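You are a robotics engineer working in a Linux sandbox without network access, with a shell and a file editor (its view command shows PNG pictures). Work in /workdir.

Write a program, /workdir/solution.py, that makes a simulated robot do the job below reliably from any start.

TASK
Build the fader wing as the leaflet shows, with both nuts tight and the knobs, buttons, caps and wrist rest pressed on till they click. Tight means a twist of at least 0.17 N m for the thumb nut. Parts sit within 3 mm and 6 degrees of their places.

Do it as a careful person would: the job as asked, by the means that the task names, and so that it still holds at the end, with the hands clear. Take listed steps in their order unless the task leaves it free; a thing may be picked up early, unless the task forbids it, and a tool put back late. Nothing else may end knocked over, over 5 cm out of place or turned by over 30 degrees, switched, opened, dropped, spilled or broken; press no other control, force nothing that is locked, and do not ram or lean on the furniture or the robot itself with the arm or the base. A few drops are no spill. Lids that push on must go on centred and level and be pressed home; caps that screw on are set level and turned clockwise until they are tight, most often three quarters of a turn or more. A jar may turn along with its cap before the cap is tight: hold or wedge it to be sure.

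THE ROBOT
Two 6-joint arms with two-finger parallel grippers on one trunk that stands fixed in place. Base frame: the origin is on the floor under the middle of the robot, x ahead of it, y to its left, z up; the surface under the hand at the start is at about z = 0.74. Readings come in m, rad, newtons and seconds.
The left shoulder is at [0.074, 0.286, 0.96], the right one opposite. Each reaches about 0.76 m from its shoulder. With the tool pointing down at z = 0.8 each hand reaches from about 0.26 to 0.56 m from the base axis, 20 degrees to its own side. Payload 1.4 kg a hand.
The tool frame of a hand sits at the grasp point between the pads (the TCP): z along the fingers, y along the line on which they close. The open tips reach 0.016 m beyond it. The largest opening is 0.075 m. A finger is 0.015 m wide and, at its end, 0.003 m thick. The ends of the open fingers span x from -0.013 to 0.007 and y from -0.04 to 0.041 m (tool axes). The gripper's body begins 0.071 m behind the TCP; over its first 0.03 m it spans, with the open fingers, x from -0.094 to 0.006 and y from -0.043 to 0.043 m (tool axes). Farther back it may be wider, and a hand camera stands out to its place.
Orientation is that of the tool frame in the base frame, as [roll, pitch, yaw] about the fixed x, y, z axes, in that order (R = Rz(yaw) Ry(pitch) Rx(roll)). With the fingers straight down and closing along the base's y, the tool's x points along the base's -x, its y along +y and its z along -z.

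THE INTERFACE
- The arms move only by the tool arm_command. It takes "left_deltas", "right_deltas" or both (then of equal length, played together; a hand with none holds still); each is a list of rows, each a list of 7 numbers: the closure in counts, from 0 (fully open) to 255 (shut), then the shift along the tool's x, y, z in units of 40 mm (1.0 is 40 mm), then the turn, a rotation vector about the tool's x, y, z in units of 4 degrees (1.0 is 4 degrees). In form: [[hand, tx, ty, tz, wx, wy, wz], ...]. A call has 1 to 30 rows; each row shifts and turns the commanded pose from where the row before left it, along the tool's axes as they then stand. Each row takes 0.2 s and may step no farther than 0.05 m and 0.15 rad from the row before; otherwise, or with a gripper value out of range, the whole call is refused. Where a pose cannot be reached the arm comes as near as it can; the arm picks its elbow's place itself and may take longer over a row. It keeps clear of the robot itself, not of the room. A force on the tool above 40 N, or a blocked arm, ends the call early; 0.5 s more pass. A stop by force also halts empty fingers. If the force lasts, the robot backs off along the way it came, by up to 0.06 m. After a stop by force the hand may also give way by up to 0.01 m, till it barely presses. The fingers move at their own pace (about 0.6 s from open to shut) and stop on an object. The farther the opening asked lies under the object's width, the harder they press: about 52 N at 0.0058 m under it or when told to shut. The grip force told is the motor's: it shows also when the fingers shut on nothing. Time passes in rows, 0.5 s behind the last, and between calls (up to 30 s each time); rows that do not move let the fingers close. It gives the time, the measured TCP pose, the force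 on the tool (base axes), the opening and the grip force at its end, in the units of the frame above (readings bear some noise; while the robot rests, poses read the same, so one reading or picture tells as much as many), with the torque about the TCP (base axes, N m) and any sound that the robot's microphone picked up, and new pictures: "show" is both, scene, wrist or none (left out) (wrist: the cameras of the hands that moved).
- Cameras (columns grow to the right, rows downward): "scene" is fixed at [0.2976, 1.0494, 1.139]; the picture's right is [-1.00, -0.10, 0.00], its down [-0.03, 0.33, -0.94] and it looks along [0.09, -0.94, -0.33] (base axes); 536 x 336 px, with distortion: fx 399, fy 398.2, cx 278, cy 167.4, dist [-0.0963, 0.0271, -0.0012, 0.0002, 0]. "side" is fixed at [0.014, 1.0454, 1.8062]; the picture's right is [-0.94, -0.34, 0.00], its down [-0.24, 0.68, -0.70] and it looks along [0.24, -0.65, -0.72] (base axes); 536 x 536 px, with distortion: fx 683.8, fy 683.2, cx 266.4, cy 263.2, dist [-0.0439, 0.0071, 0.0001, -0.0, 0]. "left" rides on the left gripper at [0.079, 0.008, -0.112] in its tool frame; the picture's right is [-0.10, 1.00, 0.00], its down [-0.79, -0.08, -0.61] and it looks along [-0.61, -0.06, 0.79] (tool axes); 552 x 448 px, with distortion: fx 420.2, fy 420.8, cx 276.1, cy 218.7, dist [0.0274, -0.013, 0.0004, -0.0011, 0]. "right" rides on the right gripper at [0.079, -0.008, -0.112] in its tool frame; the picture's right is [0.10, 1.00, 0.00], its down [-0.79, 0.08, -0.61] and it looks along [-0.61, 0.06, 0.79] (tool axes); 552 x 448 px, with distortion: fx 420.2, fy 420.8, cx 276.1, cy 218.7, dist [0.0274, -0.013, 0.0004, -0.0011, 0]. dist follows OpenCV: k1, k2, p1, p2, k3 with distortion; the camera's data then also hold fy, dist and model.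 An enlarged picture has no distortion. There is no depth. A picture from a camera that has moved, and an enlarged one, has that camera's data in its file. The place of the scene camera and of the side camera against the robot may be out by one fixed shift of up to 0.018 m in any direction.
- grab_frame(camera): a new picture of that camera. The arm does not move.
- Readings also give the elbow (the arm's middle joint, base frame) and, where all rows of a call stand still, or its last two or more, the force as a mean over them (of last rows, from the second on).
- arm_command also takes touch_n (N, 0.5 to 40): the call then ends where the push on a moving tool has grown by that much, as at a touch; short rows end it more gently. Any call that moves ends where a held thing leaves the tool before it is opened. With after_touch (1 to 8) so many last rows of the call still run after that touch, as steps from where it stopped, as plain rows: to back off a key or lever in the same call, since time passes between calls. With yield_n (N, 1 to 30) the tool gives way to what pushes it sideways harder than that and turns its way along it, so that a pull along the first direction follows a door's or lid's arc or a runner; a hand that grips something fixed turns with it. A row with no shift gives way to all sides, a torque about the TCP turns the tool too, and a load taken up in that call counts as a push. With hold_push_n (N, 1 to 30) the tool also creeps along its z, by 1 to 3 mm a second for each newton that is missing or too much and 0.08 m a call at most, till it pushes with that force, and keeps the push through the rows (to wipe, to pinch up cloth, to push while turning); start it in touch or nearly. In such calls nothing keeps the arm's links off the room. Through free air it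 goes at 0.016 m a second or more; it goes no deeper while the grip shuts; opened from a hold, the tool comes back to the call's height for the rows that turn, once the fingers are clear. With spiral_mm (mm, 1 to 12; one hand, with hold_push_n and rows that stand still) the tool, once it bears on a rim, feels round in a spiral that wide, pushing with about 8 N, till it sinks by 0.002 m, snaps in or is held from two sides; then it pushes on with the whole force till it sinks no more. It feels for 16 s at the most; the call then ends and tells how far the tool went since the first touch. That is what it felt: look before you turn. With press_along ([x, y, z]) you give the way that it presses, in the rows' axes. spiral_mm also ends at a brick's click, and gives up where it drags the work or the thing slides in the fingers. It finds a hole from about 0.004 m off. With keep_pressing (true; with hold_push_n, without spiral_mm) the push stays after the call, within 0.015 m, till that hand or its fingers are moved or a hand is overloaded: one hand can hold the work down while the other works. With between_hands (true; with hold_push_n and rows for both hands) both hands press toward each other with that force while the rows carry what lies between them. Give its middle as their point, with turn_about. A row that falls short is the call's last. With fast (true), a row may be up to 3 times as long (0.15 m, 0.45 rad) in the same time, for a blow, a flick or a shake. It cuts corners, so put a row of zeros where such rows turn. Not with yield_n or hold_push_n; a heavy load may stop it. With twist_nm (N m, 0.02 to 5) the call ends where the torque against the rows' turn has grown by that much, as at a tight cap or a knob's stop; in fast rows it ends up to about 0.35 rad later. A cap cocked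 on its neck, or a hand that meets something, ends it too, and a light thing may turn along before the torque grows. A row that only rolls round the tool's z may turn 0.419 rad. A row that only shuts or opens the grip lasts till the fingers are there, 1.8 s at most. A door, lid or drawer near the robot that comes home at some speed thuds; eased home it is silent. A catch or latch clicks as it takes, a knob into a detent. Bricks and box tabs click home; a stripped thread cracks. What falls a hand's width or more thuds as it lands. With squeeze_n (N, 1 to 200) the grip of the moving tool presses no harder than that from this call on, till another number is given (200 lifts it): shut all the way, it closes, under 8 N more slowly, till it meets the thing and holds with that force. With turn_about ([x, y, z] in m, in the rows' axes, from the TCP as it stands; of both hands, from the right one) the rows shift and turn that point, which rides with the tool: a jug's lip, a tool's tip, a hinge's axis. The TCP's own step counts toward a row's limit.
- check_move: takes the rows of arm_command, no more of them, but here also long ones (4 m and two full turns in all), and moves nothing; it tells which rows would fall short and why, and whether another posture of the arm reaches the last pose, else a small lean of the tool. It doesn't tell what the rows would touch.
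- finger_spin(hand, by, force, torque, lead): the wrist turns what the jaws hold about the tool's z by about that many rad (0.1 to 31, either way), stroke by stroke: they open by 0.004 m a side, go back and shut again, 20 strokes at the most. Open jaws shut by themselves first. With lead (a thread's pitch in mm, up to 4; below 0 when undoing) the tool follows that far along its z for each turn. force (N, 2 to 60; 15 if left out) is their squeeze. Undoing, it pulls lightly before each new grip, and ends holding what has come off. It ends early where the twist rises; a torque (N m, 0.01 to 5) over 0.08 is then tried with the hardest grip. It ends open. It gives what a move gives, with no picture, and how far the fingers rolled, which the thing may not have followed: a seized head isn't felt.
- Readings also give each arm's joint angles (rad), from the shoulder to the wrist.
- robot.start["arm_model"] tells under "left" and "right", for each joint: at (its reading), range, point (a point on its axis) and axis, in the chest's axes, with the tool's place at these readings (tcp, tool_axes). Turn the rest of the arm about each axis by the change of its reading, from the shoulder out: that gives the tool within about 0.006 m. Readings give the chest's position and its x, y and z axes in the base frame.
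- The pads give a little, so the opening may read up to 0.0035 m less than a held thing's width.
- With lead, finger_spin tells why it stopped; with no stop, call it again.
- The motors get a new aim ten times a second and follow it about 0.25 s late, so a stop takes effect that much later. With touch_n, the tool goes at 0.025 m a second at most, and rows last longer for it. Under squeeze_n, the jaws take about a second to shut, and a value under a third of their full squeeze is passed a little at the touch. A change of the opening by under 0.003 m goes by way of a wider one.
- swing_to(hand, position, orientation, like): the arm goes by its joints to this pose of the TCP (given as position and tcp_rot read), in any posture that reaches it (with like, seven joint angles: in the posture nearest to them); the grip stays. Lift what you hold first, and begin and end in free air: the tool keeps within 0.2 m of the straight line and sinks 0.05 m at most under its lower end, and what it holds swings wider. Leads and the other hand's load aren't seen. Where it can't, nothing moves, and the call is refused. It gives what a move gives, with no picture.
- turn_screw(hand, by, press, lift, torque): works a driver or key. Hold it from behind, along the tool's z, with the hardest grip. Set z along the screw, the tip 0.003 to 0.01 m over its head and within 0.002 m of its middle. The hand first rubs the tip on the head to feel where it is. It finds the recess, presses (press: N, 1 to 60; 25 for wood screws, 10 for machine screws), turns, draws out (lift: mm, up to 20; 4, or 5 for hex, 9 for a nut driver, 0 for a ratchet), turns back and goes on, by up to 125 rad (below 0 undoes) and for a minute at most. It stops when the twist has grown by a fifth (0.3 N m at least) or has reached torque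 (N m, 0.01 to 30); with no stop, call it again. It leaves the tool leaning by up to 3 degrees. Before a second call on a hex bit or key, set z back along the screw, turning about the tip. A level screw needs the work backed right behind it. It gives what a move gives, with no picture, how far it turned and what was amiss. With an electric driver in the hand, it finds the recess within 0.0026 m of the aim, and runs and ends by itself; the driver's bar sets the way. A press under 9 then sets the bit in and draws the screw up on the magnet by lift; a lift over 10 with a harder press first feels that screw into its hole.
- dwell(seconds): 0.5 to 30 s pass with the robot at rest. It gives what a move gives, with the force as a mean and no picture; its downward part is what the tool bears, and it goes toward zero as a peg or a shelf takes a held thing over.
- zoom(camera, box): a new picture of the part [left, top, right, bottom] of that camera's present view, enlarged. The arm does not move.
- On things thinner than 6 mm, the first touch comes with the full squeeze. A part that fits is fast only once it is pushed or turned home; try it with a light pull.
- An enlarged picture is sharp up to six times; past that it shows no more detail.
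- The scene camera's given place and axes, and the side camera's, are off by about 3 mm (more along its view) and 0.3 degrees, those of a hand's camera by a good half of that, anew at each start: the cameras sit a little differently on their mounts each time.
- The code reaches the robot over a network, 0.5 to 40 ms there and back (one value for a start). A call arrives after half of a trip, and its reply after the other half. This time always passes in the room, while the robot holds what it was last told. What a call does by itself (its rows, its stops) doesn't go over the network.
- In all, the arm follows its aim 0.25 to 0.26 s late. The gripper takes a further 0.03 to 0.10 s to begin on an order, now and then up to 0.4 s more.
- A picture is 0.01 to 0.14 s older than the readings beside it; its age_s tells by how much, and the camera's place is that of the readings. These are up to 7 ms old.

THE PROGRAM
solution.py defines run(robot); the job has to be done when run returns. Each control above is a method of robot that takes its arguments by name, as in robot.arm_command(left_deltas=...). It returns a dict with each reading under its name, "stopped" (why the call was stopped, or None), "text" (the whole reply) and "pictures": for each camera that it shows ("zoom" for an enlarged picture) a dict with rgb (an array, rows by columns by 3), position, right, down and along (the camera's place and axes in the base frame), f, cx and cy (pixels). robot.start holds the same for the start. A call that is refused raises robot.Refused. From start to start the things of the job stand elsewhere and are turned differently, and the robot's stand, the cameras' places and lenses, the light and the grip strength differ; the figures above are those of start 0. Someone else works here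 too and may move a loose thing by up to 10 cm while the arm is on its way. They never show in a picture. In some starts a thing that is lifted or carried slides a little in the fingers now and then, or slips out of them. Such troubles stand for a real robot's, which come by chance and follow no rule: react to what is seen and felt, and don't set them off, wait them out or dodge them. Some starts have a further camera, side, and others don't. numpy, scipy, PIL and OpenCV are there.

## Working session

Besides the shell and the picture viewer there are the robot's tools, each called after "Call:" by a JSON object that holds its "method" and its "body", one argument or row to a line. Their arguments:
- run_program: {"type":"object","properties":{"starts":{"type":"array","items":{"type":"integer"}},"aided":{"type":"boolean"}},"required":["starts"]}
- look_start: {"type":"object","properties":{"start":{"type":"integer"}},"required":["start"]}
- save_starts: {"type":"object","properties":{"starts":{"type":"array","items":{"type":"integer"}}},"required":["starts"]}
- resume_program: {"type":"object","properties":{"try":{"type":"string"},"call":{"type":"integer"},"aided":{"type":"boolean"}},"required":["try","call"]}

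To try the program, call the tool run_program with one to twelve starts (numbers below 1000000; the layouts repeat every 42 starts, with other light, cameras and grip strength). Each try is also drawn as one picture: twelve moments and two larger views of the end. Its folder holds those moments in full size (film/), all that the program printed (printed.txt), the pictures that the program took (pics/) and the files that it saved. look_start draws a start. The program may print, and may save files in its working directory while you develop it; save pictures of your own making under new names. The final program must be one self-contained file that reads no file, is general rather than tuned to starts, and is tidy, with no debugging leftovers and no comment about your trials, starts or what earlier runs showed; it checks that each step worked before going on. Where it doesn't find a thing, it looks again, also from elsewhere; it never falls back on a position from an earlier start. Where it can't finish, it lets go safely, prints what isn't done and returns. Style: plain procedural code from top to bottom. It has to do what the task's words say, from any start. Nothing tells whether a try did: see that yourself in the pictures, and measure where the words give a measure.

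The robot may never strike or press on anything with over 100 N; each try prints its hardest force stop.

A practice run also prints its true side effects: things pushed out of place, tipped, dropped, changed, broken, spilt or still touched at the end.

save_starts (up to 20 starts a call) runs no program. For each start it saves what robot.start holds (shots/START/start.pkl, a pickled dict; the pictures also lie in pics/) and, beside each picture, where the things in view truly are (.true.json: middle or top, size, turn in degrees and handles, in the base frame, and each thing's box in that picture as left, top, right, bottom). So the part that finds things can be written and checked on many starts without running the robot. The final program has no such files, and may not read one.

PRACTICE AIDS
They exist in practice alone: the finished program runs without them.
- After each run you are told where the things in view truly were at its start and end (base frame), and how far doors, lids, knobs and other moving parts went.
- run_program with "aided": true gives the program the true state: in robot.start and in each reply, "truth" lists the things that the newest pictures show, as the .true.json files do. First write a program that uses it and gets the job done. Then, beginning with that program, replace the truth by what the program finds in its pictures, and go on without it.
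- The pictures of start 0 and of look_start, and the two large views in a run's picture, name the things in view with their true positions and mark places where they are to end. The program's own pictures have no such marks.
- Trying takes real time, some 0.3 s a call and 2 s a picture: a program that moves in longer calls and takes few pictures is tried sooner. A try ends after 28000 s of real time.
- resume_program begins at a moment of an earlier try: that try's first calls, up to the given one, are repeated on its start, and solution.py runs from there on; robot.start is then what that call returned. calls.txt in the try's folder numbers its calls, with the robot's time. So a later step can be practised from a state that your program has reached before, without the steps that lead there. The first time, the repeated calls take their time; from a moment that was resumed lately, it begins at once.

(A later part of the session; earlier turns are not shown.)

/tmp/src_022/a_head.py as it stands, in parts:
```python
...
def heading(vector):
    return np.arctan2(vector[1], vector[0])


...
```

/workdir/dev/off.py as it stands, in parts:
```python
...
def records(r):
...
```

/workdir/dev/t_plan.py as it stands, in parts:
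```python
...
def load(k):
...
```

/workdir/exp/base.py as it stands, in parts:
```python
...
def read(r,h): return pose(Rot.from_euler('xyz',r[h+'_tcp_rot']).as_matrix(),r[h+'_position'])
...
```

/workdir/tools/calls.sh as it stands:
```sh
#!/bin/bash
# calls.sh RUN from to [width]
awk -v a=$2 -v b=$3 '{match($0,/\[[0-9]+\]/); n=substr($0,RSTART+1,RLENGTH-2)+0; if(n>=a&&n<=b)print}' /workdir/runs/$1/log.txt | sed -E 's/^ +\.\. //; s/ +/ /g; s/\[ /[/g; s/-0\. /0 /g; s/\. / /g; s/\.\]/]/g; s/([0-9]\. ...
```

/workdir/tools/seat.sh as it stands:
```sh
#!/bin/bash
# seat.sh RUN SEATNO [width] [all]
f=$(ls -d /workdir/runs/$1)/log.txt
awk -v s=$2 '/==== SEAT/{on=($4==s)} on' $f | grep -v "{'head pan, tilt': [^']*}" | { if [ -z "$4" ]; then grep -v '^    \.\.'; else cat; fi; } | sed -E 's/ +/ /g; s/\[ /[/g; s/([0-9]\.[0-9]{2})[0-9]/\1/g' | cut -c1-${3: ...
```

View /workdir/view/a.png

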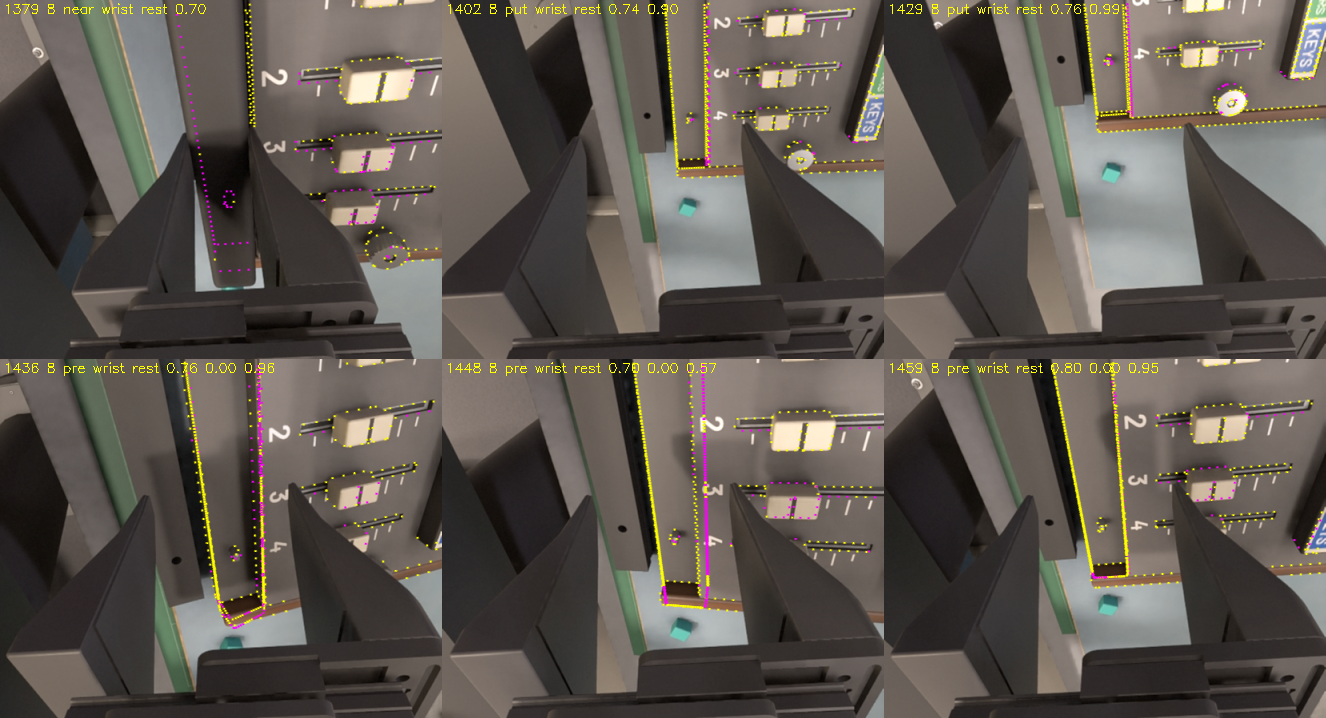

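```bash
cd /workdir && tools/calls.sh 023_start8 1394 1400 170; for s in 11 17 5 6; do echo == $s; tools/seat.sh 023_start$s 19 100 | grep -E "MOVE|held|dipped|wiggled|pressed|inspect|thud|stopped" | head -14; done; python dev/show.py 3 0.8 023_8:1363,1372,1373
```

```text
[1394] !! arm_command {'head pan, tilt': [0.28, 1.12]}
[1394] pressed 13 [-1.9 0.6 2.5 2.6 19.6 5 ] 
[1395] !! arm_command {'head pan, tilt': [0.28, 1.12]}
[1395] pressed 20 [-2.2 0.5 2.1 2.6 20.5 3.9] 
[1396] !! arm_command {'head pan, tilt': [0.28, 1.12]}
[1396] pressed 28 [-5 1.6 0.4 7.5 27.3 1.9] 
[1397] !! arm_command {'head pan, tilt': [0.28, 1.12]}
[1398] !! arm_command {'head pan, tilt': [0.28, 1.12]}
[1399] !! arm_command {'head pan, tilt': [0.28, 1.12]}
[1400] !! arm_command {'head pan, tilt': [0.28, 1.12]}
== 11
[1713] MOVE wrist rest left seat_goals 0.28 [321.7 453.9 749.1] z [-0. -0. -1.]
[1728] held 0.98 [0.4 0.2 0.1 0.4 2.5 1.3] width 25.30
[1735] dipped 0 [-1.8 1.5 4.5 11.9 25.9 -1.2]
[1736] wiggled [-0.3 0.5 4.1 6.9 16.7 0.9] 
[1738] pressed 6 [-1.2 0.6 3.3 1.3 7.4 1.8] 
[1739] pressed 13 [-1.3 0.8 2.9 1.3 9.4 2.1] 
[1740] pressed 20 [-1.9 0.1 2.5 1.3 11.4 -0.1] 
[1741] pressed 28 [-3.2 1.8 0.5 5.1 18.2 4.5] 
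[1742] !! arm_command {'stopped': 'stopped in row 2 (left hand): the force on the tool passed its li
[1748] inspect 0.80 [0.2 -0. -0. 0.4 7.6 -2.4]
[1754] pressed 6 [-2.2 -2.8 -4.7 -11.3 16.2 0.9] 
[1755] pressed 13 [-9.8 0.7 -19.7 1.4 46.6 0.3] 
[1756] pressed 20 [-9.9 1.4 -21. -0.6 48.6 2. ] 
[1757] pressed 28 [-12.7 2.3 -23.5 6.2 56.3 0.6] 
== 17
[1673] MOVE wrist rest left board_goals 4.82 [212.3 508.1 762. ] z [-0. 0. -1.]
[1684] held 0.65 [0.5 1.3 0.1 5. 20.9 1.1] width 25.80
[1688] held 0.81 [0.5 0. -0.1 0.5 -3.8 -1.3] width 25.80
[1694] MOVE wrist rest left seat_goals 0.24 [371.4 483.6 749.1] z [0. -0. -1.]
[1708] held 0.98 [1.1 -0.1 0.2 -3.6 -1.9 0.8] width 25.10
[1718] dipped 0 [-1.4 1.2 4.8 5.2 28.9 1. ]
[1719] wiggled [-0.6 -0.1 4.5 0.6 19.6 4.6] 
[1721] pressed 6 [-0.8 0.4 4. 2.4 14.4 6.7] 
[1722] pressed 13 [-1.3 -0.6 3.4 1.6 14.3 5.1] 
[1723] pressed 20 [-1.4 -1.1 2.7 -0.5 14.2 2.4] 
[1724] pressed 28 [-3.1 0. 1. 1.2 19.1 5.2] 
[1725] !! arm_command {'stopped': 'stopped in row 2 (left hand): the force on the tool passed its li
[1731] inspect 0.93 [0.4 0. -2.8 2.7 16.9 -4.3]
[1735] pressed 6 [-1.5 -2.1 -0.9 -10.8 12.9 1.1] 
== 5
[1348] MOVE wrist rest left seat_goals 0.29 [284.4 592.5 749.1] z [0. -0. -1.]
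[1366] held 0.98 [0.2 0.1 0.1 -6. -10.2 -0.7] width 25.20
[1370] dipped 0 [-2.4 0.7 4. 1.5 28.2 1.3]
[1371] wiggled [-0. 0.5 2.4 -1.8 11.5 3.6] 
[1372] pressed 6 [-0.6 0.2 -3.4 -4.7 10.5 1.3] 
[1373] pressed 13 [-0.7 -0.1 -6.7 -8.2 12.4 1.5] 
[1374] pressed 20 [-1.3 -0.6 -7.6 -10.2 13.6 1.6] 
[1375] pressed 28 [-3.6 0. -10.5 -7.9 23.3 2. ] 
[1381] inspect 0.97 [0.1 0. -2.2 2.5 2.9 -1.2]
[1386] pressed 6 [-0.8 -1.5 -0.6 -2.1 7.2 -6. ] snap
[1391] inspect 0.98 [0.2 0. -1.9 5.4 6.7 -0.7]
== 6
[1312] MOVE wrist rest left seat_goals 2.81 [264.1 577.1 744.7] z [0.4 0. -0.9]
[1327] held 0.97 [-0.4 0.4 0.3 -6.4 -8.4 -1.1] width 25.10
[1338] dipped 0 [-1.8 0.9 4.1 0.2 28.4 -2.3]
[1339] wiggled [0.6 -0.6 1.1 -10. 9.7 3.2] 
[1340] pressed 6 [-0.3 -2.1 -4.5 -11.5 7.6 -2.1] 
[1341] pressed 13 [-0.5 -1.9 -6.7 -14.9 10. 1.6] 
[1342] pressed 20 [-1.1 -2.1 -7.6 -14.9 11.9 1.3] 
[1343] pressed 28 [-4.8 -0.9 -10.8 -14.6 25.5 0.8] 
[1349] inspect 0.98 [0.1 -0. -1.6 0.8 6.2 -0.2]
[1354] pressed 6 [-0.4 -1.4 0.1 1. 5.6 -5. ] 
[1355] pressed 13 [-0.6 -2.1 -1.7 -0.6 7.3 -4.7] snap
[1360] inspect 0.98 [0.3 -0. -2.6 1.2 12.7 -0.9]
```

View /workdir/view/a.png

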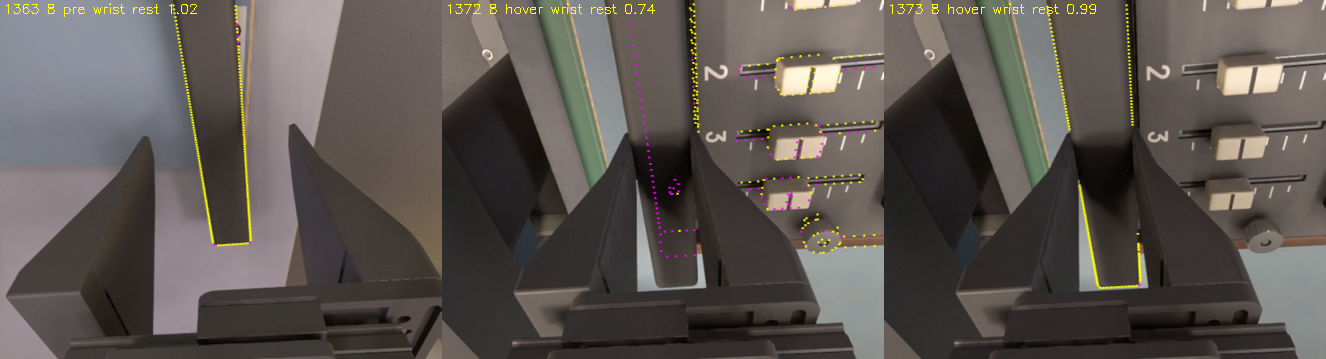

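```bash
cd /workdir && python - <<'EOF'
import json,glob
f=sorted(glob.glob('shots/0/pics/*.true.json'))[0]
for f in sorted(glob.glob('shots/0/pics/*.true.json')):
    d=json.load(open(f)); d=d if isinstance(d,list) else d.get('things',d)
    for t in d:
        if 'rest' in t['name']: print({k:v for k,v in t.items() if k!='box'})
EOF
tools/seat.sh 023_start12 2 110 | grep -v "^\[[0-9]*\]  *fit\|survey\|sag" | head -48; echo; tools/seat.sh 023_start18 3 110 | grep -v "sag"| head -30
```

```text
{'name': 'wrist rest', 'centre': [0.238, 0.448, 0.759], 'size': [0.2, 0.026, 0.021], 'yaw': 88.0, 'tilt': 0, 'foot_top_z': [0.749, 0.77]}
{'name': 'wrist rest', 'centre': [0.238, 0.448, 0.759], 'size': [0.2, 0.026, 0.021], 'yaw': 88.0, 'tilt': 0, 'foot_top_z': [0.749, 0.77]}
{'name': 'wrist rest', 'centre': [0.238, 0.448, 0.759], 'size': [0.2, 0.026, 0.021], 'yaw': 88.0, 'tilt': 0, 'foot_top_z': [0.749, 0.77]}
{'name': 'wrist rest', 'centre': [0.238, 0.448, 0.759], 'size': [0.2, 0.026, 0.021], 'yaw': 88.0, 'tilt': 0, 'foot_top_z': [0.749, 0.77]}
[478] ==== SEAT 2 fader t 924.70 cpu 57.13 wall 1133.49 MB 180
[478] MOVE fader right board_goals 0.34 [490.1 -292.4 749. ] z [-0. 0.1 -1. ]
[484] locate fader 0.84 [1.1 1. -0.3 0. -0.1 -7.6] tilt 0
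[489] grip 1.21 opening 33.40 width 14.80 15.40
[491] held 0.69 [3.2 -0.3 0.4 -2.7 -7.7 4.9] width 14.80
[491] aside 0.25 [299.8 -20.9 749. ] tilt 0
[492] !! arm_command {'stopped': 'stopped in row 11 (right hand): the held thing left the tool; the commanded 
[790] MOVE fader right board_goals 0.45 [467.5 -140.3 749. ] z [0.1 0. -1. ]
[796] locate fader 0.93 [6.6 -2.4 -0.6 -0.1 0.1 14.6] tilt 0
[800] grip 1.13 opening 33.40 width 14.80 15.40
[802] held 0.82 [-0. -0.3 -0. 6.7 4.3 2. ] width 14.80
[802] aside 0.45 [345.1 -58.4 749. ] tilt 0
[803] !! arm_command {'stopped': 'stopped in row 8 (right hand): the held thing left the tool; the commanded p
[807] MOVE fader left board_goals 5.97 [244.3 79.7 757.7] z [0. 0. -1.]
[814] locate fader 0.52 [1.3 2. -0.9 -11.1 21.5 -1.3] tilt 89
[815] locate fader 0.60 [-38.9 -7.6 -9.7 -11.1 21.5 3.3] tilt 89
[920] MOVE fader right board_goals 4.27 [447.5 -277.5 756.7] z [0.7 0.5 -0.5]
[924] locate fader 0.79 [-16.6 -14.7 -1. 1776.8 -2425.9 -125.6] tilt 97
[929] locate fader 0.78 [0.4 2.8 -2.9 97.7 -137.3 50.1] tilt 88
[933] grip 0.99 opening 25.00 width 10.90 7.00
[935] held 0.87 [-0.3 -0.9 -0.5 -1.7 9.4 0.5] width 10.90
[935] aside 4.33 [306. -57.3 761.1] tilt 89
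[938] held 0.92 [0.1 0. -0.2 -0.8 4.1 0.8] width 10.90
[942] MOVE fader right board_goals 5.05 [306. -57.3 756.8] z [0. -0.1 -1. ]
[946] locate fader 0.78 [-1.5 1.5 -0.3 -0.1 -0. 16.7] tilt 90
[951] grip 1.23 opening 25.00 width 10.90 7.00
[953] held 0.86 [-0.6 -1.3 -0.4 14.2 28.4 -6.8] width 10.90
[953] aside 4.47 [309. -57.2 758. ] tilt 91
[956] held 0.91 [0. 0. -0.1 1.8 4.1 0.7] width 10.90
[960] FAILED fader

[390] ==== SEAT 3 fader t 649.30 cpu 51.82 wall 560.91 MB 180
[390] MOVE fader left board_goals 6.87 [225.8 29. 747.8] z [-0. -0. -1.]
[391] !! check_move {'left hand would fall short': "row 5, 6, 7 (row 5: the arm would meet the robot's body; s
[391] MOVE fader left board_goals 7.09 [225.8 29. 747.8] z [-0.1 0.2 -1. ]
[392] !! check_move {'left hand would fall short': "row 5, 6, 7 (row 5: the arm would meet the robot's body; s
[392] MOVE fader right board_goals 7.83 [225.8 29. 747.8] z [-0. -0. -1.]
[395] !! check_move {'right hand would fall short': "row 7 (row 7: the arm would meet the robot's body; short 
[395] MOVE fader left board_goals 8.03 [225.8 29. 747.8] z [-0.1 0.4 -0.9]
[396] !! check_move {'left hand would fall short': "row 6, 7 (row 6: the arm would meet the robot's body; shor
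[396] MOVE fader right board_goals 8.22 [225.8 29. 747.8] z [-0. -0.2 -1. ]
[397] !! check_move {'right hand would fall short': "row 7 (row 7: the arm would meet the robot's body; short 
[397] MOVE fader left board_goals 8.28 [225.8 29. 747.8] z [-0.3 -0.1 -1. ]
[398] !! check_move {'left hand would fall short': "row 6, 7 (row 6: the arm would meet the robot's body; shor
[398] MOVE fader left board_goals 8.72 [225.8 29. 747.8] z [-0.3 0.1 -0.9]
[403] locate fader 0.82 [0.1 -0.8 0.6 -0.1 0. 0.6] tilt 89
[411] grip 1.32 opening 32.70 width 21.20 21.50
[413] held 0.77 [-0.1 -0.1 -0.2 4.2 -5.6 -2.9] width 21.20
[413] aside 4.65 [327.7 -8.7 756.7] tilt 74
[416] held 0.85 [0.1 0.1 -0.1 -4.9 -6.6 -2. ] width 21.20
[419] MOVE fader right board_goals 4.81 [327.7 -8.7 756.8] z [0. -0.1 -1. ]
[427] locate fader 0.15 [-3.1 58.2 -7.8 1603.5 67.3 -619.5] tilt 0
[428] locate fader 0.15 [-0. 55.8 -7.8 1621.9 -93.7 -773. ] tilt 0
[428] FAILED fader
```

```bash
cd /workdir && f(){ echo "== $1 $2"; tools/seat.sh 023_start$1 $2 125 | grep -v "^\[[0-9]*\]  *fit\|survey\|sag\|====" | head -$3; }; f 2 9 16; f 2 13 17; f 8 9 20; f 8 10 22; f 18 10 12
```

```text
== 2 9
[1023] MOVE button left seat_goals 3.68 [237.3 -153.2 740.1] z [-0.3 -0.3 -0.9]
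[1024] !! check_move {'left hand would fall short': "row 7 (row 7: the arm would meet the robot's body; short by 0.04 m and 0
[1024] MOVE button left seat_goals 3.85 [221.9 35.9 740.1] z [-0.1 -0. -1. ]
[1028] locate button 0.00 [-1.3 0.7 0. 0.1 0.1 -275.5] tilt 0
[1029] locate button 0.00 [20.6 37.3 0. 0.1 0.1 -161.3] tilt 0
[1033] MOVE button left seat_goals 4.00 [219. 36.9 740.1] z [-0.1 -0. -1. ]
[1037] locate button 0.00 [7.2 3.2 -0. 0. -0. -272.9] tilt 0
[1038] locate button 0.00 [40.1 -17.8 10.2 -237.8 -253.1 -104.5] tilt 19
[1042] MOVE button left seat_goals 3.96 [219.8 36.5 740.1] z [-0.1 -0. -1. ]
[1046] locate button 0.00 [3.3 3.3 0. -0.1 0.1 -271.8] tilt 0
[1047] locate button 0.00 [23.3 38.2 2.6 192.7 -237.4 -210.7] tilt 17
[1047] MOVE button right board_goals 3.23 [237.3 -153.2 740.1] z [-0.1 -0.1 -1. ]
[1054] locate button 1.00 [3.6 3.7 0.2 0. 0. 6.8] tilt 0
[1054] MOVE button right board_goals 3.81 [240.8 -149.5 740.1] z [-0.3 -0. -0.9]
[1058] locate button 1.05 [-0.1 -2.2 -0.3 0. -0.1 -6.5] tilt 0
[1062] grip 0.48 opening 39.10 width 21.40 16.00
== 2 13
[1216] MOVE green knob left seat_goals 1.06 [218.8 158.6 740.1] z [-0.1 0.2 -1. ]
[1217] !! check_move {'left hand would fall short': "row 5, 6, 7 (row 5: the arm would meet the robot's body; short by 0.00 m
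[1217] MOVE green knob left seat_goals 1.22 [218.8 158.6 740.1] z [0. 0. -1.]
[1218] !! check_move {'left hand would fall short': "row 5, 6, 7 (row 5: the arm would meet the robot's body; short by 0.01 m
[1218] MOVE green knob left seat_goals 1.28 [218.8 158.6 740.1] z [0. 0. -1.]
[1219] !! check_move {'left hand would fall short': "row 5, 6, 7 (row 5: the arm would meet the robot's body; short by 0.00 m
[1219] MOVE green knob left seat_goals 1.29 [218.8 158.6 740.1] z [-0. 0.2 -1. ]
[1220] !! check_move {'left hand would fall short': "row 5, 6, 7 (row 5: the arm would meet the robot's body; short by 0.00 m
[1220] MOVE green knob left seat_goals 1.21 [218.8 158.6 740.1] z [0. -0.2 -1. ]
[1221] !! check_move {'left hand would fall short': "row 5, 6, 7 (row 5: the arm would meet the robot's body; short by 0.01 m
[1221] MOVE green knob left seat_goals 1.43 [218.8 158.6 740.1] z [-0.1 -0.2 -1. ]
[1222] !! check_move {'left hand would fall short': "row 5, 6, 7 (row 5: the arm would meet the robot's body; short by 0.01 m
[1222] MOVE green knob left seat_goals 1.56 [218.8 158.6 740.1] z [-0. 0.4 -0.9]
[1223] !! check_move {'left hand would fall short': "row 5, 6, 7 (row 5: the arm would meet the robot's body; short by 0.00 m
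[1223] MOVE green knob left seat_goals 1.64 [218.8 158.6 740.1] z [-0.1 0.2 -1. ]
[1224] !! check_move {'left hand would fall short': "row 5, 6, 7 (row 5: the arm would meet the robot's body; short by 0.00 m
[1224] FAILED green knob
== 8 9
[849] MOVE button left board_goals 2.18 [540.6 118.9 749.1] z [0.3 -0.1 -0.9]
[853] locate button 0.46 [-1.4 -0.3 -0.4 0.3 -0.1 23.3] tilt 0
[854] locate button 0.44 [-1.7 -0.3 -0.2 0.3 -0. 22.2] tilt 0
[858] MOVE button left board_goals 2.35 [540.7 118.1 749.1] z [0.3 -0.1 -0.9]
[862] locate button 0.43 [-1.6 0.4 -0.4 -0. 0. 12.5] tilt 0
[863] locate button 0.41 [-1.9 0.5 -0.2 -0. 0. 22.5] tilt 0
[867] MOVE button left board_goals 2.34 [540.5 118.3 749.1] z [0.3 -0.1 -0.9]
[871] locate button 0.42 [-1.3 0.2 -0.4 0.1 0.2 21.4] tilt 0
[872] locate button 0.40 [-1.6 0.4 -0.1 0.1 0.3 15.5] tilt 0
[872] MOVE button right board_goals 7.08 [225.9 -200.8 748. ] z [0. -0. -1.]
[877] !! arm_command {'stopped': "stopped in row 23 (right hand): the arm was blocked (arm near the robot's body); the comman
[879] MOVE button right board_goals 8.78 [225.9 -200.8 748. ] z [0. 0. -1.]
[880] !! check_move {'right hand would fall short': "row 1, 2, 3, 4, 6, 7 (row 1: the arm would meet the robot's body; short 
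[880] MOVE button right board_goals 9.51 [225.9 -200.8 748. ] z [-0.1 0. -1. ]
[884] locate button 0.99 [2.4 2.2 -0.2 0.1 0.2 7.1] tilt 90
[885] !! check_move {'right hand would fall short': "row 6, 7 (row 6: the arm would meet the robot's body; short by 0.01 m an
[885] FAILED button
== 8 10
[885] MOVE button right board_goals 6.87 [228.3 -198.6 751.8] z [-0. -0.4 -0.9]
[886] !! check_move {'right hand would fall short': "row 6, 7 (row 6: the arm would meet the robot's body; short by 0.02 m an
[886] MOVE button right board_goals 7.04 [228.3 -198.6 751.8] z [0. 0.2 -1. ]
[887] !! check_move {'right hand would fall short': "row 6, 7 (row 6: the arm would meet the robot's body; short by 0.00 m an
[887] MOVE button left board_goals 7.16 [228.3 -198.6 751.8] z [-0. -0.3 -0.9]
[890] !! check_move {'left hand would fall short': "row 7 (row 7: the arm would meet the robot's body; short by 0.04 m and 0.
[890] MOVE button right board_goals 7.56 [228.3 -198.6 751.8] z [-0.2 -0.4 -0.9]
[894] locate button 0.53 [-4.8 0.3 -3.3 1408.2 995.6 -1110.5] tilt 7
[895] locate button 0.74 [-5.5 6.8 5.3 -19. 139.9 1587.8] tilt 83
[909] MOVE button right board_goals 9.05 [225.6 -202. 748. ] z [-0.1 0. -1. ]
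[913] locate button 0.92 [3.6 3.6 -0.2 0.1 -0.3 8.3] tilt 90
[919] grip 3.24 opening 34.00 width 15.30 16.00
[921] held 0.97 [0.6 0.1 -0. 7.5 18.1 -11.8] width 15.30
[921] aside 4.04 [269.2 0.8 757. ] tilt 89
[924] held 0.99 [0. 0. -0. -1. -0.5 -0.1] width 15.30
[927] MOVE button left board_goals 3.49 [269.2 0.8 757. ] z [0.1 0.1 -1. ]
[931] !! check_move {'left hand would fall short': "row 7 (row 7: the arm would meet the robot's body; short by 0.05 m and 0.
[931] MOVE button right board_goals 2.96 [269.2 0.8 757. ] z [0.1 0.4 -0.9]
[935] locate button 1.00 [-0.7 -1.4 1.1 -0.1 -0.1 -14.2] tilt 89
[939] grip 1.01 opening 36.51 width 15.30 16.00
[941] held 0.92 [-5.7 0.3 1.5 9. 0.2 -18.2] width 15.30
[941] aside 1.35 [268.4 -6. 752.1] tilt 28
== 18 10
[1008] MOVE button left seat_goals 0.63 [551. 234.8 749.1] z [0.3 0.1 -0.9]
[1012] locate button 0.44 [0.8 -0.4 1.9 474.4 611.3 1263.2] tilt 41
[1013] locate button 0.58 [3.4 0.4 0.2 461.5 707.2 1488.6] tilt 43
[1017] MOVE button left seat_goals 1.29 [552. 233.8 749.1] z [0.1 -0.2 -1. ]
[1022] locate button 1.00 [-1.1 0.2 -1.5 -0. 0.2 -12.8] tilt 0
[1026] locate button 0.38 [-2.1 -0.2 -0.3 -0.1 -0.2 -7.8] tilt 0
[1027] locate button 0.57 [-2.3 -0.6 5. 510.8 638.5 1282.3] tilt 43
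[1031] MOVE button left seat_goals 0.40 [551.7 235.2 749.1] z [0.3 0.1 -0.9]
[1035] locate button 0.46 [-4.1 -1.1 5.8 642.1 779.3 1315.1] tilt 53
[1036] locate button 0.52 [0.1 -0.7 1.9 469.6 585.7 1282.3] tilt 39
[1040] MOVE button left seat_goals 0.63 [552.2 234.1 749.1] z [0.3 0.1 -0.9]
[1044] locate button 0.42 [-2.8 -0.6 -0.3 -0.1 0.1 -18.8] tilt 0
```

```bash
cd /workdir && cat > /tmp/t4.py <<'EOF'
exec(open('/workdir/dev/off.py').read())
T={2:(.39,.18),5:(.44,.28),6:(.44,.28),8:(.39,.18),11:(.44,.18),12:(.39,.13),16:(.44,.13),17:(.39,.23),18:(.39,.18),19:(.44,.18)}
np.set_printoptions(precision=0,suppress=True,linewidth=200)
for k in T:
    w=[e for e in records('023_start%d'%k+'/'*0 if k!=2 else '/workdir/runs/023_start2') if e['kind']=='state'][0]['world']
    print(k,'chassis err',(w['chassis'][:2,3]-T[k])*1000,round(heading(w['chassis'][:3,0])*1000),*[(w[s]['offsets']*1000,(w[s]['fitted_base'][:3,3]-w[s]['foot'])*1000) for s in('left','right')],w['left']['foot']*1000)
EOF
python /tmp/t4.py | sed 's/array//g; s/ \+/ /g; s/\.,/,/g'; grep -h "fit_arm left" runs/023_start2/log.txt | tail -2 | sed 's/ \+/ /g'; tools/calls.sh 023_start8 876 878 400
```

```text
2 chassis err [19. 5.] 14 (([ -1, -17, -1, -77, -31, 22.]), ([ 0, -0, 0.])) (([ -1, -4, -9, -9, -47, -2.]), ([23, -4, -1.])) [ 60. 300. 960.]
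5 chassis err [-7. -4.] -4 (([ -0, -9, -0, 24, 15, -30.]), ([-0, 0, -2.])) (([ 1, -6, -33, -36, 10, 14.]), ([-21, -5, -1.])) [ 60. 300. 960.]
6 chassis err [-2. 0.] 3 (([ -0, -14, 3, 3, -8, -33.]), ([-0, 0, -1.])) (([ 27, 1, -15, 19, 56, -103.]), ([ 2, 2, -1.])) [ 60. 300. 960.]
8 chassis err [ 1. -4.] -4 (([ -0, -12, 5, -20, 29, 7.]), ([-0, 0, 1.])) (([-17, -6, -14, 57, -63, 28.]), ([11, -9, -1.])) [ 60. 300. 960.]
11 chassis err [3. 6.] 11 (([ 0, -21, -1, -15, -36, -13.]), ([-0, 0, -1.])) (([ 11, -16, -10, 30, 7, -35.]), ([13, 5, -1.])) [ 60. 300. 960.]
12 chassis err [-8. 11.] 20 (([ 0, -10, 1, 40, -48, 97.]), ([-0, 0, -1.])) (([ 15, -15, -15, -52, 2, 18.]), ([-14, 5, -1.])) [ 60. 300. 960.]
16 chassis err [-3. -5.] -4 (([ 1, -13, -3, 8, 30, -16.]), ([-0, -0, -1.])) (([ -2, -17, -1, -10, 18, -13.]), ([-6, -2, -0.])) [ 60. 300. 960.]
17 chassis err [-21. -2.] 1 (([ -0, -11, 12, 60, 13, 37.]), ([ 0, -0, -0.])) (([ 12, -4, -20, 55, 44, -13.]), ([-10, -1, -1.])) [ 60. 300. 960.]
18 chassis err [10. 6.] 4 (([ -0, -7, -10, -32, -22, 82.]), ([-0, 0, 1.])) (([ 8, -25, -0, -35, 26, -1.]), ([ 5, 7, -0.])) [ 60. 300. 960.]
19 chassis err [-9. -6.] -9 (([ 0, -14, 7, 18, 36, -7.]), ([-0, -0, -2.])) (([-5, -8, -6, 47, 9, 41.]), ([-1, -4, -2.])) [ 60. 300. 960.]
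 .. [39] fit_arm left 12 [ -0.4 -17.4 -1. -76.6 -31.6 25.2 -0. 0. 0.1 -6.8 -10.3 -0.7 1.1 -0.7 -0.2 -0.6 0.2 0. -0.4 -1. ] 0.874
 .. [39] fit_arm left 12 [ -0.5 -16.7 -1.5 -76.6 -31.1 21.9 0. -0. 0.1 -5.9 -10.7 0.2 0.7 -1. -0.7 -2.9 1.6 -0. 0.2 0.5] 0.895
[877] !! arm_command {'stopped': "stopped in row 23 (right hand): the arm was blocked (arm near the robot's body); the commanded pose is now the measured one", 'head pan, tilt': [0.28, 1.12]}
[878] !! swing_to {'head pan, tilt': [0.28, 1.12]}
[878] renewed [1 2.7 2.7 -6.9 0.1 -1 ]
```

```bash
cd /workdir && f(){ echo "== $1 $2"; tools/seat.sh 023_start$1 $2 105 | grep -v "^\[[0-9]*\]  *fit\|survey\|sag\|====" | head -$3; }; f 5 6 17; f 16 6 17; f 17 6 22; f 5 18 12; f 6 10 14
```

```text
== 5 6
[628] no move
[748] MOVE nut right board_goals 11.82 [629.2 -128.1 757.2] z [0.5 -0.3 -0.8]
[753] locate nut 0.75 [1.4 0.1 0.2 0. -0. -1608.5] tilt 179
[753] no move
[758] MOVE nut right board_goals 9.21 [628.1 -125.6 757.2] z [0.6 -0.2 -0.8]
[762] locate nut 0.76 [-0.1 -2.9 -0. -0. 0. -1468. ] tilt 179
[767] grip 1.17 opening 40.10 width 20.70 22.00
[769] held 0.62 [0.4 0.1 0.7 2. 5.3 -0.6] width 20.70
[769] aside 4.98 [308.6 33. 766.3] tilt 179
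[773] held 0.76 [-0.1 0.1 0. -0.5 -12.7 2.4] width 20.70
[777] MOVE nut left board_goals 2.35 [308.6 33. 766.2] z [-0.2 0.1 -1. ]
[784] locate nut 0.73 [-7.3 -6.7 0. -0.1 -0. -340.6] tilt 179
[785] locate nut 0.80 [-7.3 -6.8 -0. -0.1 -0. -1437.6] tilt 179
[789] locate nut 0.67 [2. 0.8 0. 0. -0.1 -776.1] tilt 179
[790] locate nut 0.73 [2. 0.8 -0.1 0. -0.1 -470.9] tilt 179
[794] FAILED nut
== 16 6
[663] MOVE nut left board_goals 4.21 [296.6 509.6 761.5] z [-0.1 0. -1. ]
[667] locate nut 0.40 [-6.8 -1.9 -1.5 72.1 70.7 -1580.3] tilt 89
[668] locate nut 0.46 [-4.9 -2. -1.4 71.9 70.7 -1578.2] tilt 89
[791] MOVE nut left board_goals 4.87 [279.3 446.2 759.9] z [-0.1 0. -1. ]
[797] locate nut 0.29 [3.3 1.8 0.1 0.7 23.6 -52.9] tilt 89
[798] locate nut 0.36 [3.3 23.1 0.2 -0.5 23.6 47. ] tilt 90
[1076] MOVE nut left board_goals 4.20 [295.9 459.9 760.1] z [-0.1 0. -1. ]
[1082] locate nut 0.39 [0.2 -8.7 -0. 0. 0.2 -104.1] tilt 90
[1083] locate nut 0.39 [0.5 28.5 0.1 -0. 0.3 54.2] tilt 89
[1202] MOVE nut left board_goals 3.77 [280. 494.1 760. ] z [-0.2 0.1 -1. ]
[1208] locate nut 0.36 [-3.3 -5.6 -1.3 -0.6 -173.1 8.8] tilt 80
[1209] locate nut 0.44 [-1.8 0.8 0. -0. 0. -0.8] tilt 89
[1517] FAILED nut
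== 17 6
[695] MOVE nut right board_goals 5.88 [582.6 -152.4 757.2] z [0.2 -0.2 -0.9]
[702] locate nut 0.73 [-2.4 0.1 -0.3 -0. 0.1 566.2] tilt 179
[703] locate nut 0.77 [-2.3 0.1 -0.4 -0.1 0. 1814.8] tilt 179
[708] grip 0.79 opening 40.10 width 20.30 22.00
[710] held 0.72 [-0. 0.1 0. -2.4 6.3 -2.9] width 20.30
[710] aside 4.17 [270.5 4.8 766.2] tilt 179
[714] held 0.74 [-0.1 0. 0.1 -0.9 2.2 -2.8] width 20.30
[717] MOVE nut left board_goals 2.30 [270.5 4.8 766.2] z [-0.1 0.2 -1. ]
[725] locate nut 0.66 [1.3 1.7 -0.4 -0. 0. -1306.6] tilt 179
[726] locate nut 0.74 [1.1 1.6 -0.4 -0. 0. -571.4] tilt 179
[730] locate nut 0.65 [-0.5 -0.4 -0.2 0. -0. 85.6] tilt 179
[731] locate nut 0.75 [-0.5 -0.4 -0.2 -0. -0. -1752.9] tilt 179
[735] grip 0.76 opening 40.10 width 20.30 22.00
[737] held 0.72 [-0. -0.2 -0.2 2.3 -5.3 -1.1] width 20.30
[737] aside 4.00 [368.9 484.9 766.2] tilt 179
[741] held 0.68 [-0. -0. 0. 0.3 -1.3 -1.2] width 20.30
[744] MOVE nut left board_goals 2.42 [368.9 484.9 766.2] z [-0.1 0.5 -0.8]
[748] locate nut 0.70 [-3.4 0.2 -0.1 -0. 0. 848.8] tilt 179
[749] locate nut 0.85 [-3.3 0.3 -0.2 -0. -0. 1075.5] tilt 179
[753] locate nut 0.44 [0.7 0.4 -0.1 -0. 0.1 -172.9] tilt 179
[754] locate nut 0.59 [-1.3 1.5 -17.1 -733.8 -3054.6 0. ] tilt 0
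[858] MOVE nut left board_goals 2.43 [367. 485.1 766.2] z [-0. 0.5 -0.8]
== 5 18
[1312] MOVE cap left board_goals 3.78 [605.4 16.2 740. ] z [0.6 -0.1 -0.8]
[1316] locate cap 0.28 [-24.1 3.5 8.9 0.1 -0.2 -9. ] tilt 0
[1317] locate cap 0.32 [-24.3 3.5 9. 0.1 -0.2 -6.9] tilt 0
[1321] MOVE cap left board_goals 3.75 [603.8 15.8 740. ] z [0.6 -0.1 -0.8]
[1325] locate cap 0.30 [-22.3 4.2 8.9 0.2 -0.3 -7.1] tilt 0
[1326] locate cap 0.32 [-22.5 4.1 8.9 0.2 -0.3 -8. ] tilt 0
[1330] MOVE cap left board_goals 4.09 [603.3 16.3 740. ] z [0.6 -0.1 -0.8]
[1334] locate cap 0.27 [-23.1 3.9 8.9 0.1 -0.3 -8.5] tilt 0
[1335] locate cap 0.38 [-13.4 2.2 14.1 2765.9 304.9 1198.4] tilt 132
[1339] MOVE cap left board_goals 3.75 [604. 16.1 740. ] z [0.6 -0.1 -0.8]
[1343] locate cap 0.28 [-23.1 3.8 8.9 0.1 -0.4 -7. ] tilt 0
[1344] locate cap 0.33 [-23.3 3.7 8.9 0.1 -0.4 -8.4] tilt 0
== 6 10
[881] MOVE button right board_goals 8.51 [667.3 -18.2 748. ] z [0.8 0.1 -0.6]
[889] locate button 0.75 [10.3 1.8 -8.8 944.1 -2003.9 2215.2] tilt 0
[895] grip 1.05 opening 37.50 width 0.00 16.00
[897] MOVE button right board_goals 4.64 [677.6 -16.5 740.1] z [0.7 0.3 -0.6]
[901] locate button 0.69 [14.8 -3. -0.9 0. 0. 165.9] tilt 0
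[902] locate button 0.85 [12.8 -3.9 -0.3 0.1 -0. 139.7] tilt 0
[906] grip 0.90 opening 34.00 width 0.00 16.00
[908] MOVE button right board_goals 5.16 [690.3 -20.3 740.1] z [0.7 0.4 -0.6]
[912] locate button 0.35 [0.9 -6.1 0. 0. -0. -23.2] tilt 0
[913] locate button 0.53 [4. -5.7 -0.4 -0. 0. -13.5] tilt 0
[918] MOVE button right board_goals 7.65 [705.4 -18.1 740.1] z [0.7 0.4 -0.6]
[923] locate button 0.37 [-12.5 -7.1 -0.2 -0. 0. 109.1] tilt 0
[924] locate button 0.50 [-12.3 -6.9 -0.2 -26.6 82.5 83.5] tilt 4
[929] MOVE button right board_goals 7.36 [704.5 -18.4 740.1] z [0.7 0.4 -0.6]
```

```bash
cd /workdir && python dev/show.py 4 0.6 023_5:1316,790 023_16:667,797 023_17:753 023_6:889,902,913 023_2:1028 023_8:853 023_18:1012,427
```

```text
(no output)
```

View /workdir/view/a.png

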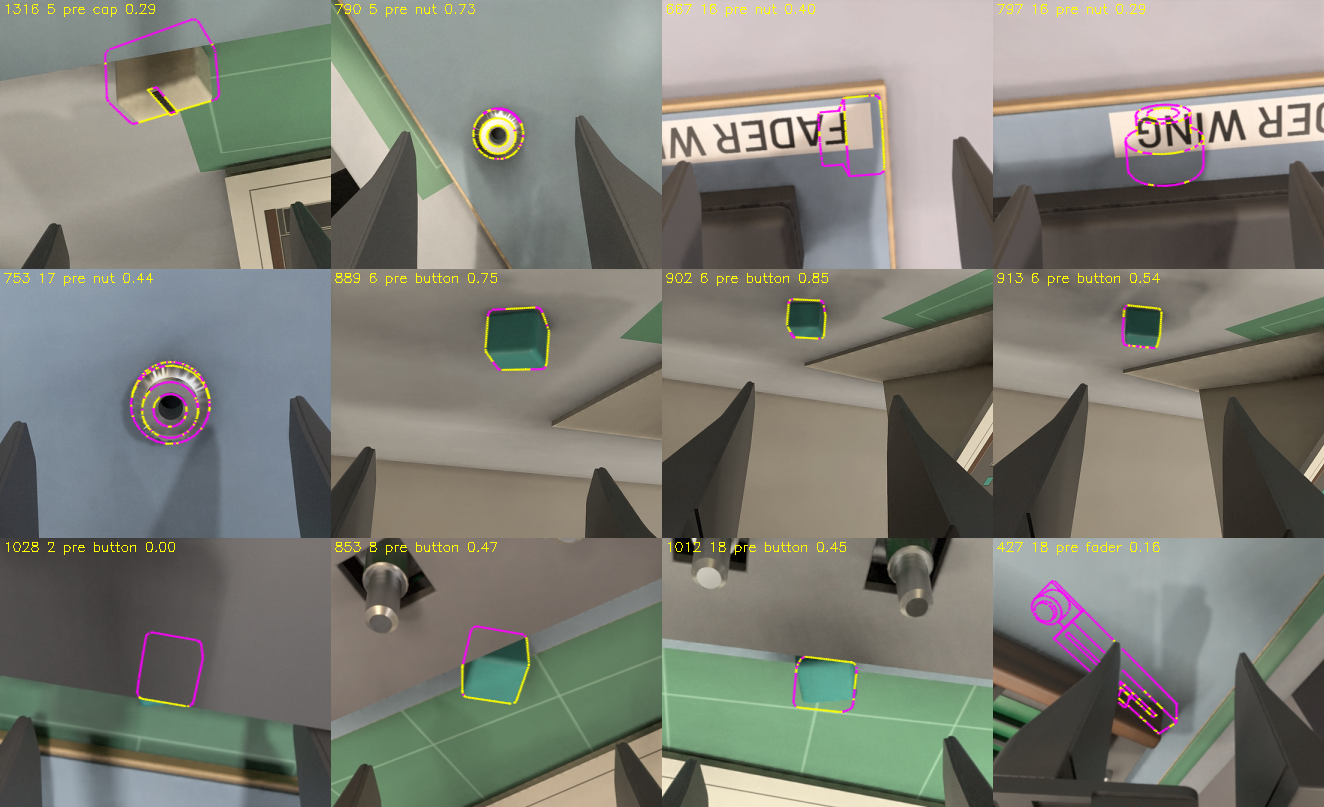

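```bash
cd /workdir && python - <<'EOF'
import json,glob
for k in (5,16,17):
  S=set()
  for f in sorted(glob.glob('shots/%d/pics/*.true.json'%k)):
    d=json.load(open(f)); d=d if isinstance(d,list) else d.get('things',d)
    for t in d:
        if 'nut' in t['name'] or (k==16 and 'yellow' in t['name']): S.add(str((t['name'],t.get('centre'),t.get('tilt'))))
  print(k,S)
EOF
grep -h "fit nut" runs/023_start16/log.txt | sed 's/ \+/ /g' | awk '{s=($1==".."?$5:$4); if (s>0.5) print}' | head -24; echo; grep -h "fit nut" runs/023_start5/log.txt | sed 's/ \+/ /g' | grep " 6[12][0-9]\.\|\[6[12]" | head; tools/seat.sh 023_start16 12 105 | grep -v "survey\|sag\|====" | head -22
```

```text
5 set()
16 set()
17 set()
 .. [128] fit nut 0.533 1.000 [287.8 450.4 760.7] tilt 95
[129] fit nut 0.607 1.000 [288.1 509.7 760.7] tilt 95
[156] fit nut 0.651 1.000 [ 347.6 -231.4 757.7] tilt 0
[680] fit nut 0.613 1.000 [287.8 446.2 760.1] tilt 88
 .. [813] fit nut 0.505 1.000 [287.4 504. 760.1] tilt 89
 .. [815] fit nut 0.584 1.000 [287.3 459.9 760.1] tilt 90
 .. [816] fit nut 0.510 1.000 [287.5 494.4 760.1] tilt 89
 .. [1095] fit nut 0.523 1.000 [288.6 503.4 760.1] tilt 89
 .. [1096] fit nut 0.573 1.000 [288.4 445.7 760.1] tilt 89
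[1097] fit nut 0.602 1.000 [288.6 494. 760.1] tilt 89

 .. [157] fit nut 0.596 0.800 [ 621.3 -120.5 748.7] tilt 0
[182] fit nut 0.694 1.000 [ 629.2 -127.9 748.7] tilt 179
[685] fit nut 0.665 1.000 [ 629.2 -128.1 748.7] tilt 179
[758] fit nut 0.749 1.000 [ 628.1 -125.6 748.7] tilt 179
[1861] MOVE yellow knob right board_goals 0.40 [494.5 -286.4 740.1] z [0. 0. -1.]
[1868] locate yellow knob 0.45 [0.3 -1.7 0.2 -0. 0.1 472.9] tilt 0
[1869] locate yellow knob 0.51 [0.3 -1.8 0.1 -0. -0.1 2242.6] tilt 0
[1874] fit yellow knob 0.64 1.00 [495. -285.4 749.6] tilt 0
[1970] MOVE yellow knob right board_goals 0.39 [495. -285.4 740.1] z [-0. -0. -1.]
[1976] locate yellow knob 0.52 [-0.1 -2.6 0.1 -11.9 16.2 -1909.3] tilt 0
[1977] locate yellow knob 0.59 [0. -2.6 0.2 -0. -0.1 -1559.5] tilt 0
[1982] fit yellow knob 0.60 1.00 [494.3 -285.3 749.6] tilt 0
[2111] MOVE yellow knob right board_goals 0.61 [494.3 -285.3 740.1] z [-0. -0.1 -1. ]
[2117] locate yellow knob 0.74 [1.2 0.5 0.5 -22. -0.9 262.5] tilt 1
[2122] grip 5.33 opening 35.10 width 35.00 15.80
[2124] MOVE yellow knob right board_goals 1.27 [495.5 -284.8 740.2] z [0.1 0.5 -0.9]
[2128] locate yellow knob 0.49 [-0.3 -8.1 8.5 13.1 20.9 1683.1] tilt 0
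[2129] locate yellow knob 0.68 [0.2 3.1 0.3 21.5 4.5 68.1] tilt 0
[2134] grip 5.98 opening 35.10 width 35.00 15.80
[2136] MOVE yellow knob right board_goals 0.47 [495.7 -281.7 744.5] z [-0. 0. -1.]
[2140] locate yellow knob 0.75 [0.2 -3.3 -3.9 -16.9 0.6 -556.6] tilt 0
[2153] grip 2.03 opening 35.10 width 14.90 15.80
[2155] held 0.73 [1.9 0.2 -0.9 -0.4 7.7 -0.1] width 14.90
[2155] aside 0.29 [318.7 -35.9 749.1] tilt 0
[2158] held 0.90 [0.1 -0.1 -0.4 4. -9. -0.6] width 14.90
[2161] MOVE yellow knob left seat_goals 0.22 [318.7 -35.9 749.1] z [0.2 -0.3 -0.9]
```

```bash
cd /workdir && python dev/show.py 3 0.6 023_16:1868,1976,2117 && cp view/a.png view/b.png && python - <<'EOF'
import cv2,glob,numpy as np
F=sorted(glob.glob('/workdir/shots/16/pics/*.png')); print(F)
f=[x for x in F if 'side' in x] or [x for x in F if 'scene' in x]
a=cv2.imread([x for x in F if 'right' in x][0]); c=cv2.imread(f[0]); b=cv2.imread('/workdir/view/b.png')
M=np.zeros((max(a.shape[0],c.shape[0])+b.shape[0],max(a.shape[1]+c.shape[1],b.shape[1]),3),np.uint8)
M[:a.shape[0],:a.shape[1]]=a; M[:c.shape[0],a.shape[1]:a.shape[1]+c.shape[1]]=c; M[-b.shape[0]:,:b.shape[1]]=b; cv2.imwrite('/workdir/view/a.png',M)
EOF
tools/calls.sh 023_start16 2117 2122 130
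```

```text
['/workdir/shots/16/pics/000_left.png', '/workdir/shots/16/pics/000_right.png', '/workdir/shots/16/pics/000_scene.png', '/workdir/shots/16/pics/000_side.png']
[2117] board 0.73 [0 0.1 0 ]
[2117] locate yellow knob 0.74 [1.2 0.5 0.5 -22 -0.9 262.5] tilt 1
[2117] sag -0.37
[2117] board 0.74 [0 -0.2 0 ]
[2119] line_up [1.6 1.5 -3.8 0.9] [1.2 -2.7]
[2120] nudge [0 7.4 0 -6.7 -6.7 0 ] [-1.6 2.4 -0.9 -0.2 3.6 0.8] [1.6 1.9 1.6 1.9 2.8 1.6]
[2120] line_up [1.4 2.6 -3.3 3.1] [4.9 -2.9]
[2121] nudge [0 4.7 0 -5.2 -14 0 ] [-2.5 -1 1.9 -1.6 -0.3 -1.7] [1.6 1.9 1.6 2.2 3 1.6]
[2121] line_up [1.4 3.7 -3.2 3.9] [4.4 -2.8]
[2122] nudge [0 3.3 0 -5 -14 0 ] [-1.6 -0.3 -0.3 0 -2.4 0.2] [1.6 1.9 1.6 2.5 3 1.6]
[2122] line_up [1.3 4 -3.2 5.9] [2 -2.6]
[2122] grip 5.33 opening 35.10 width 35.00 15.80
```

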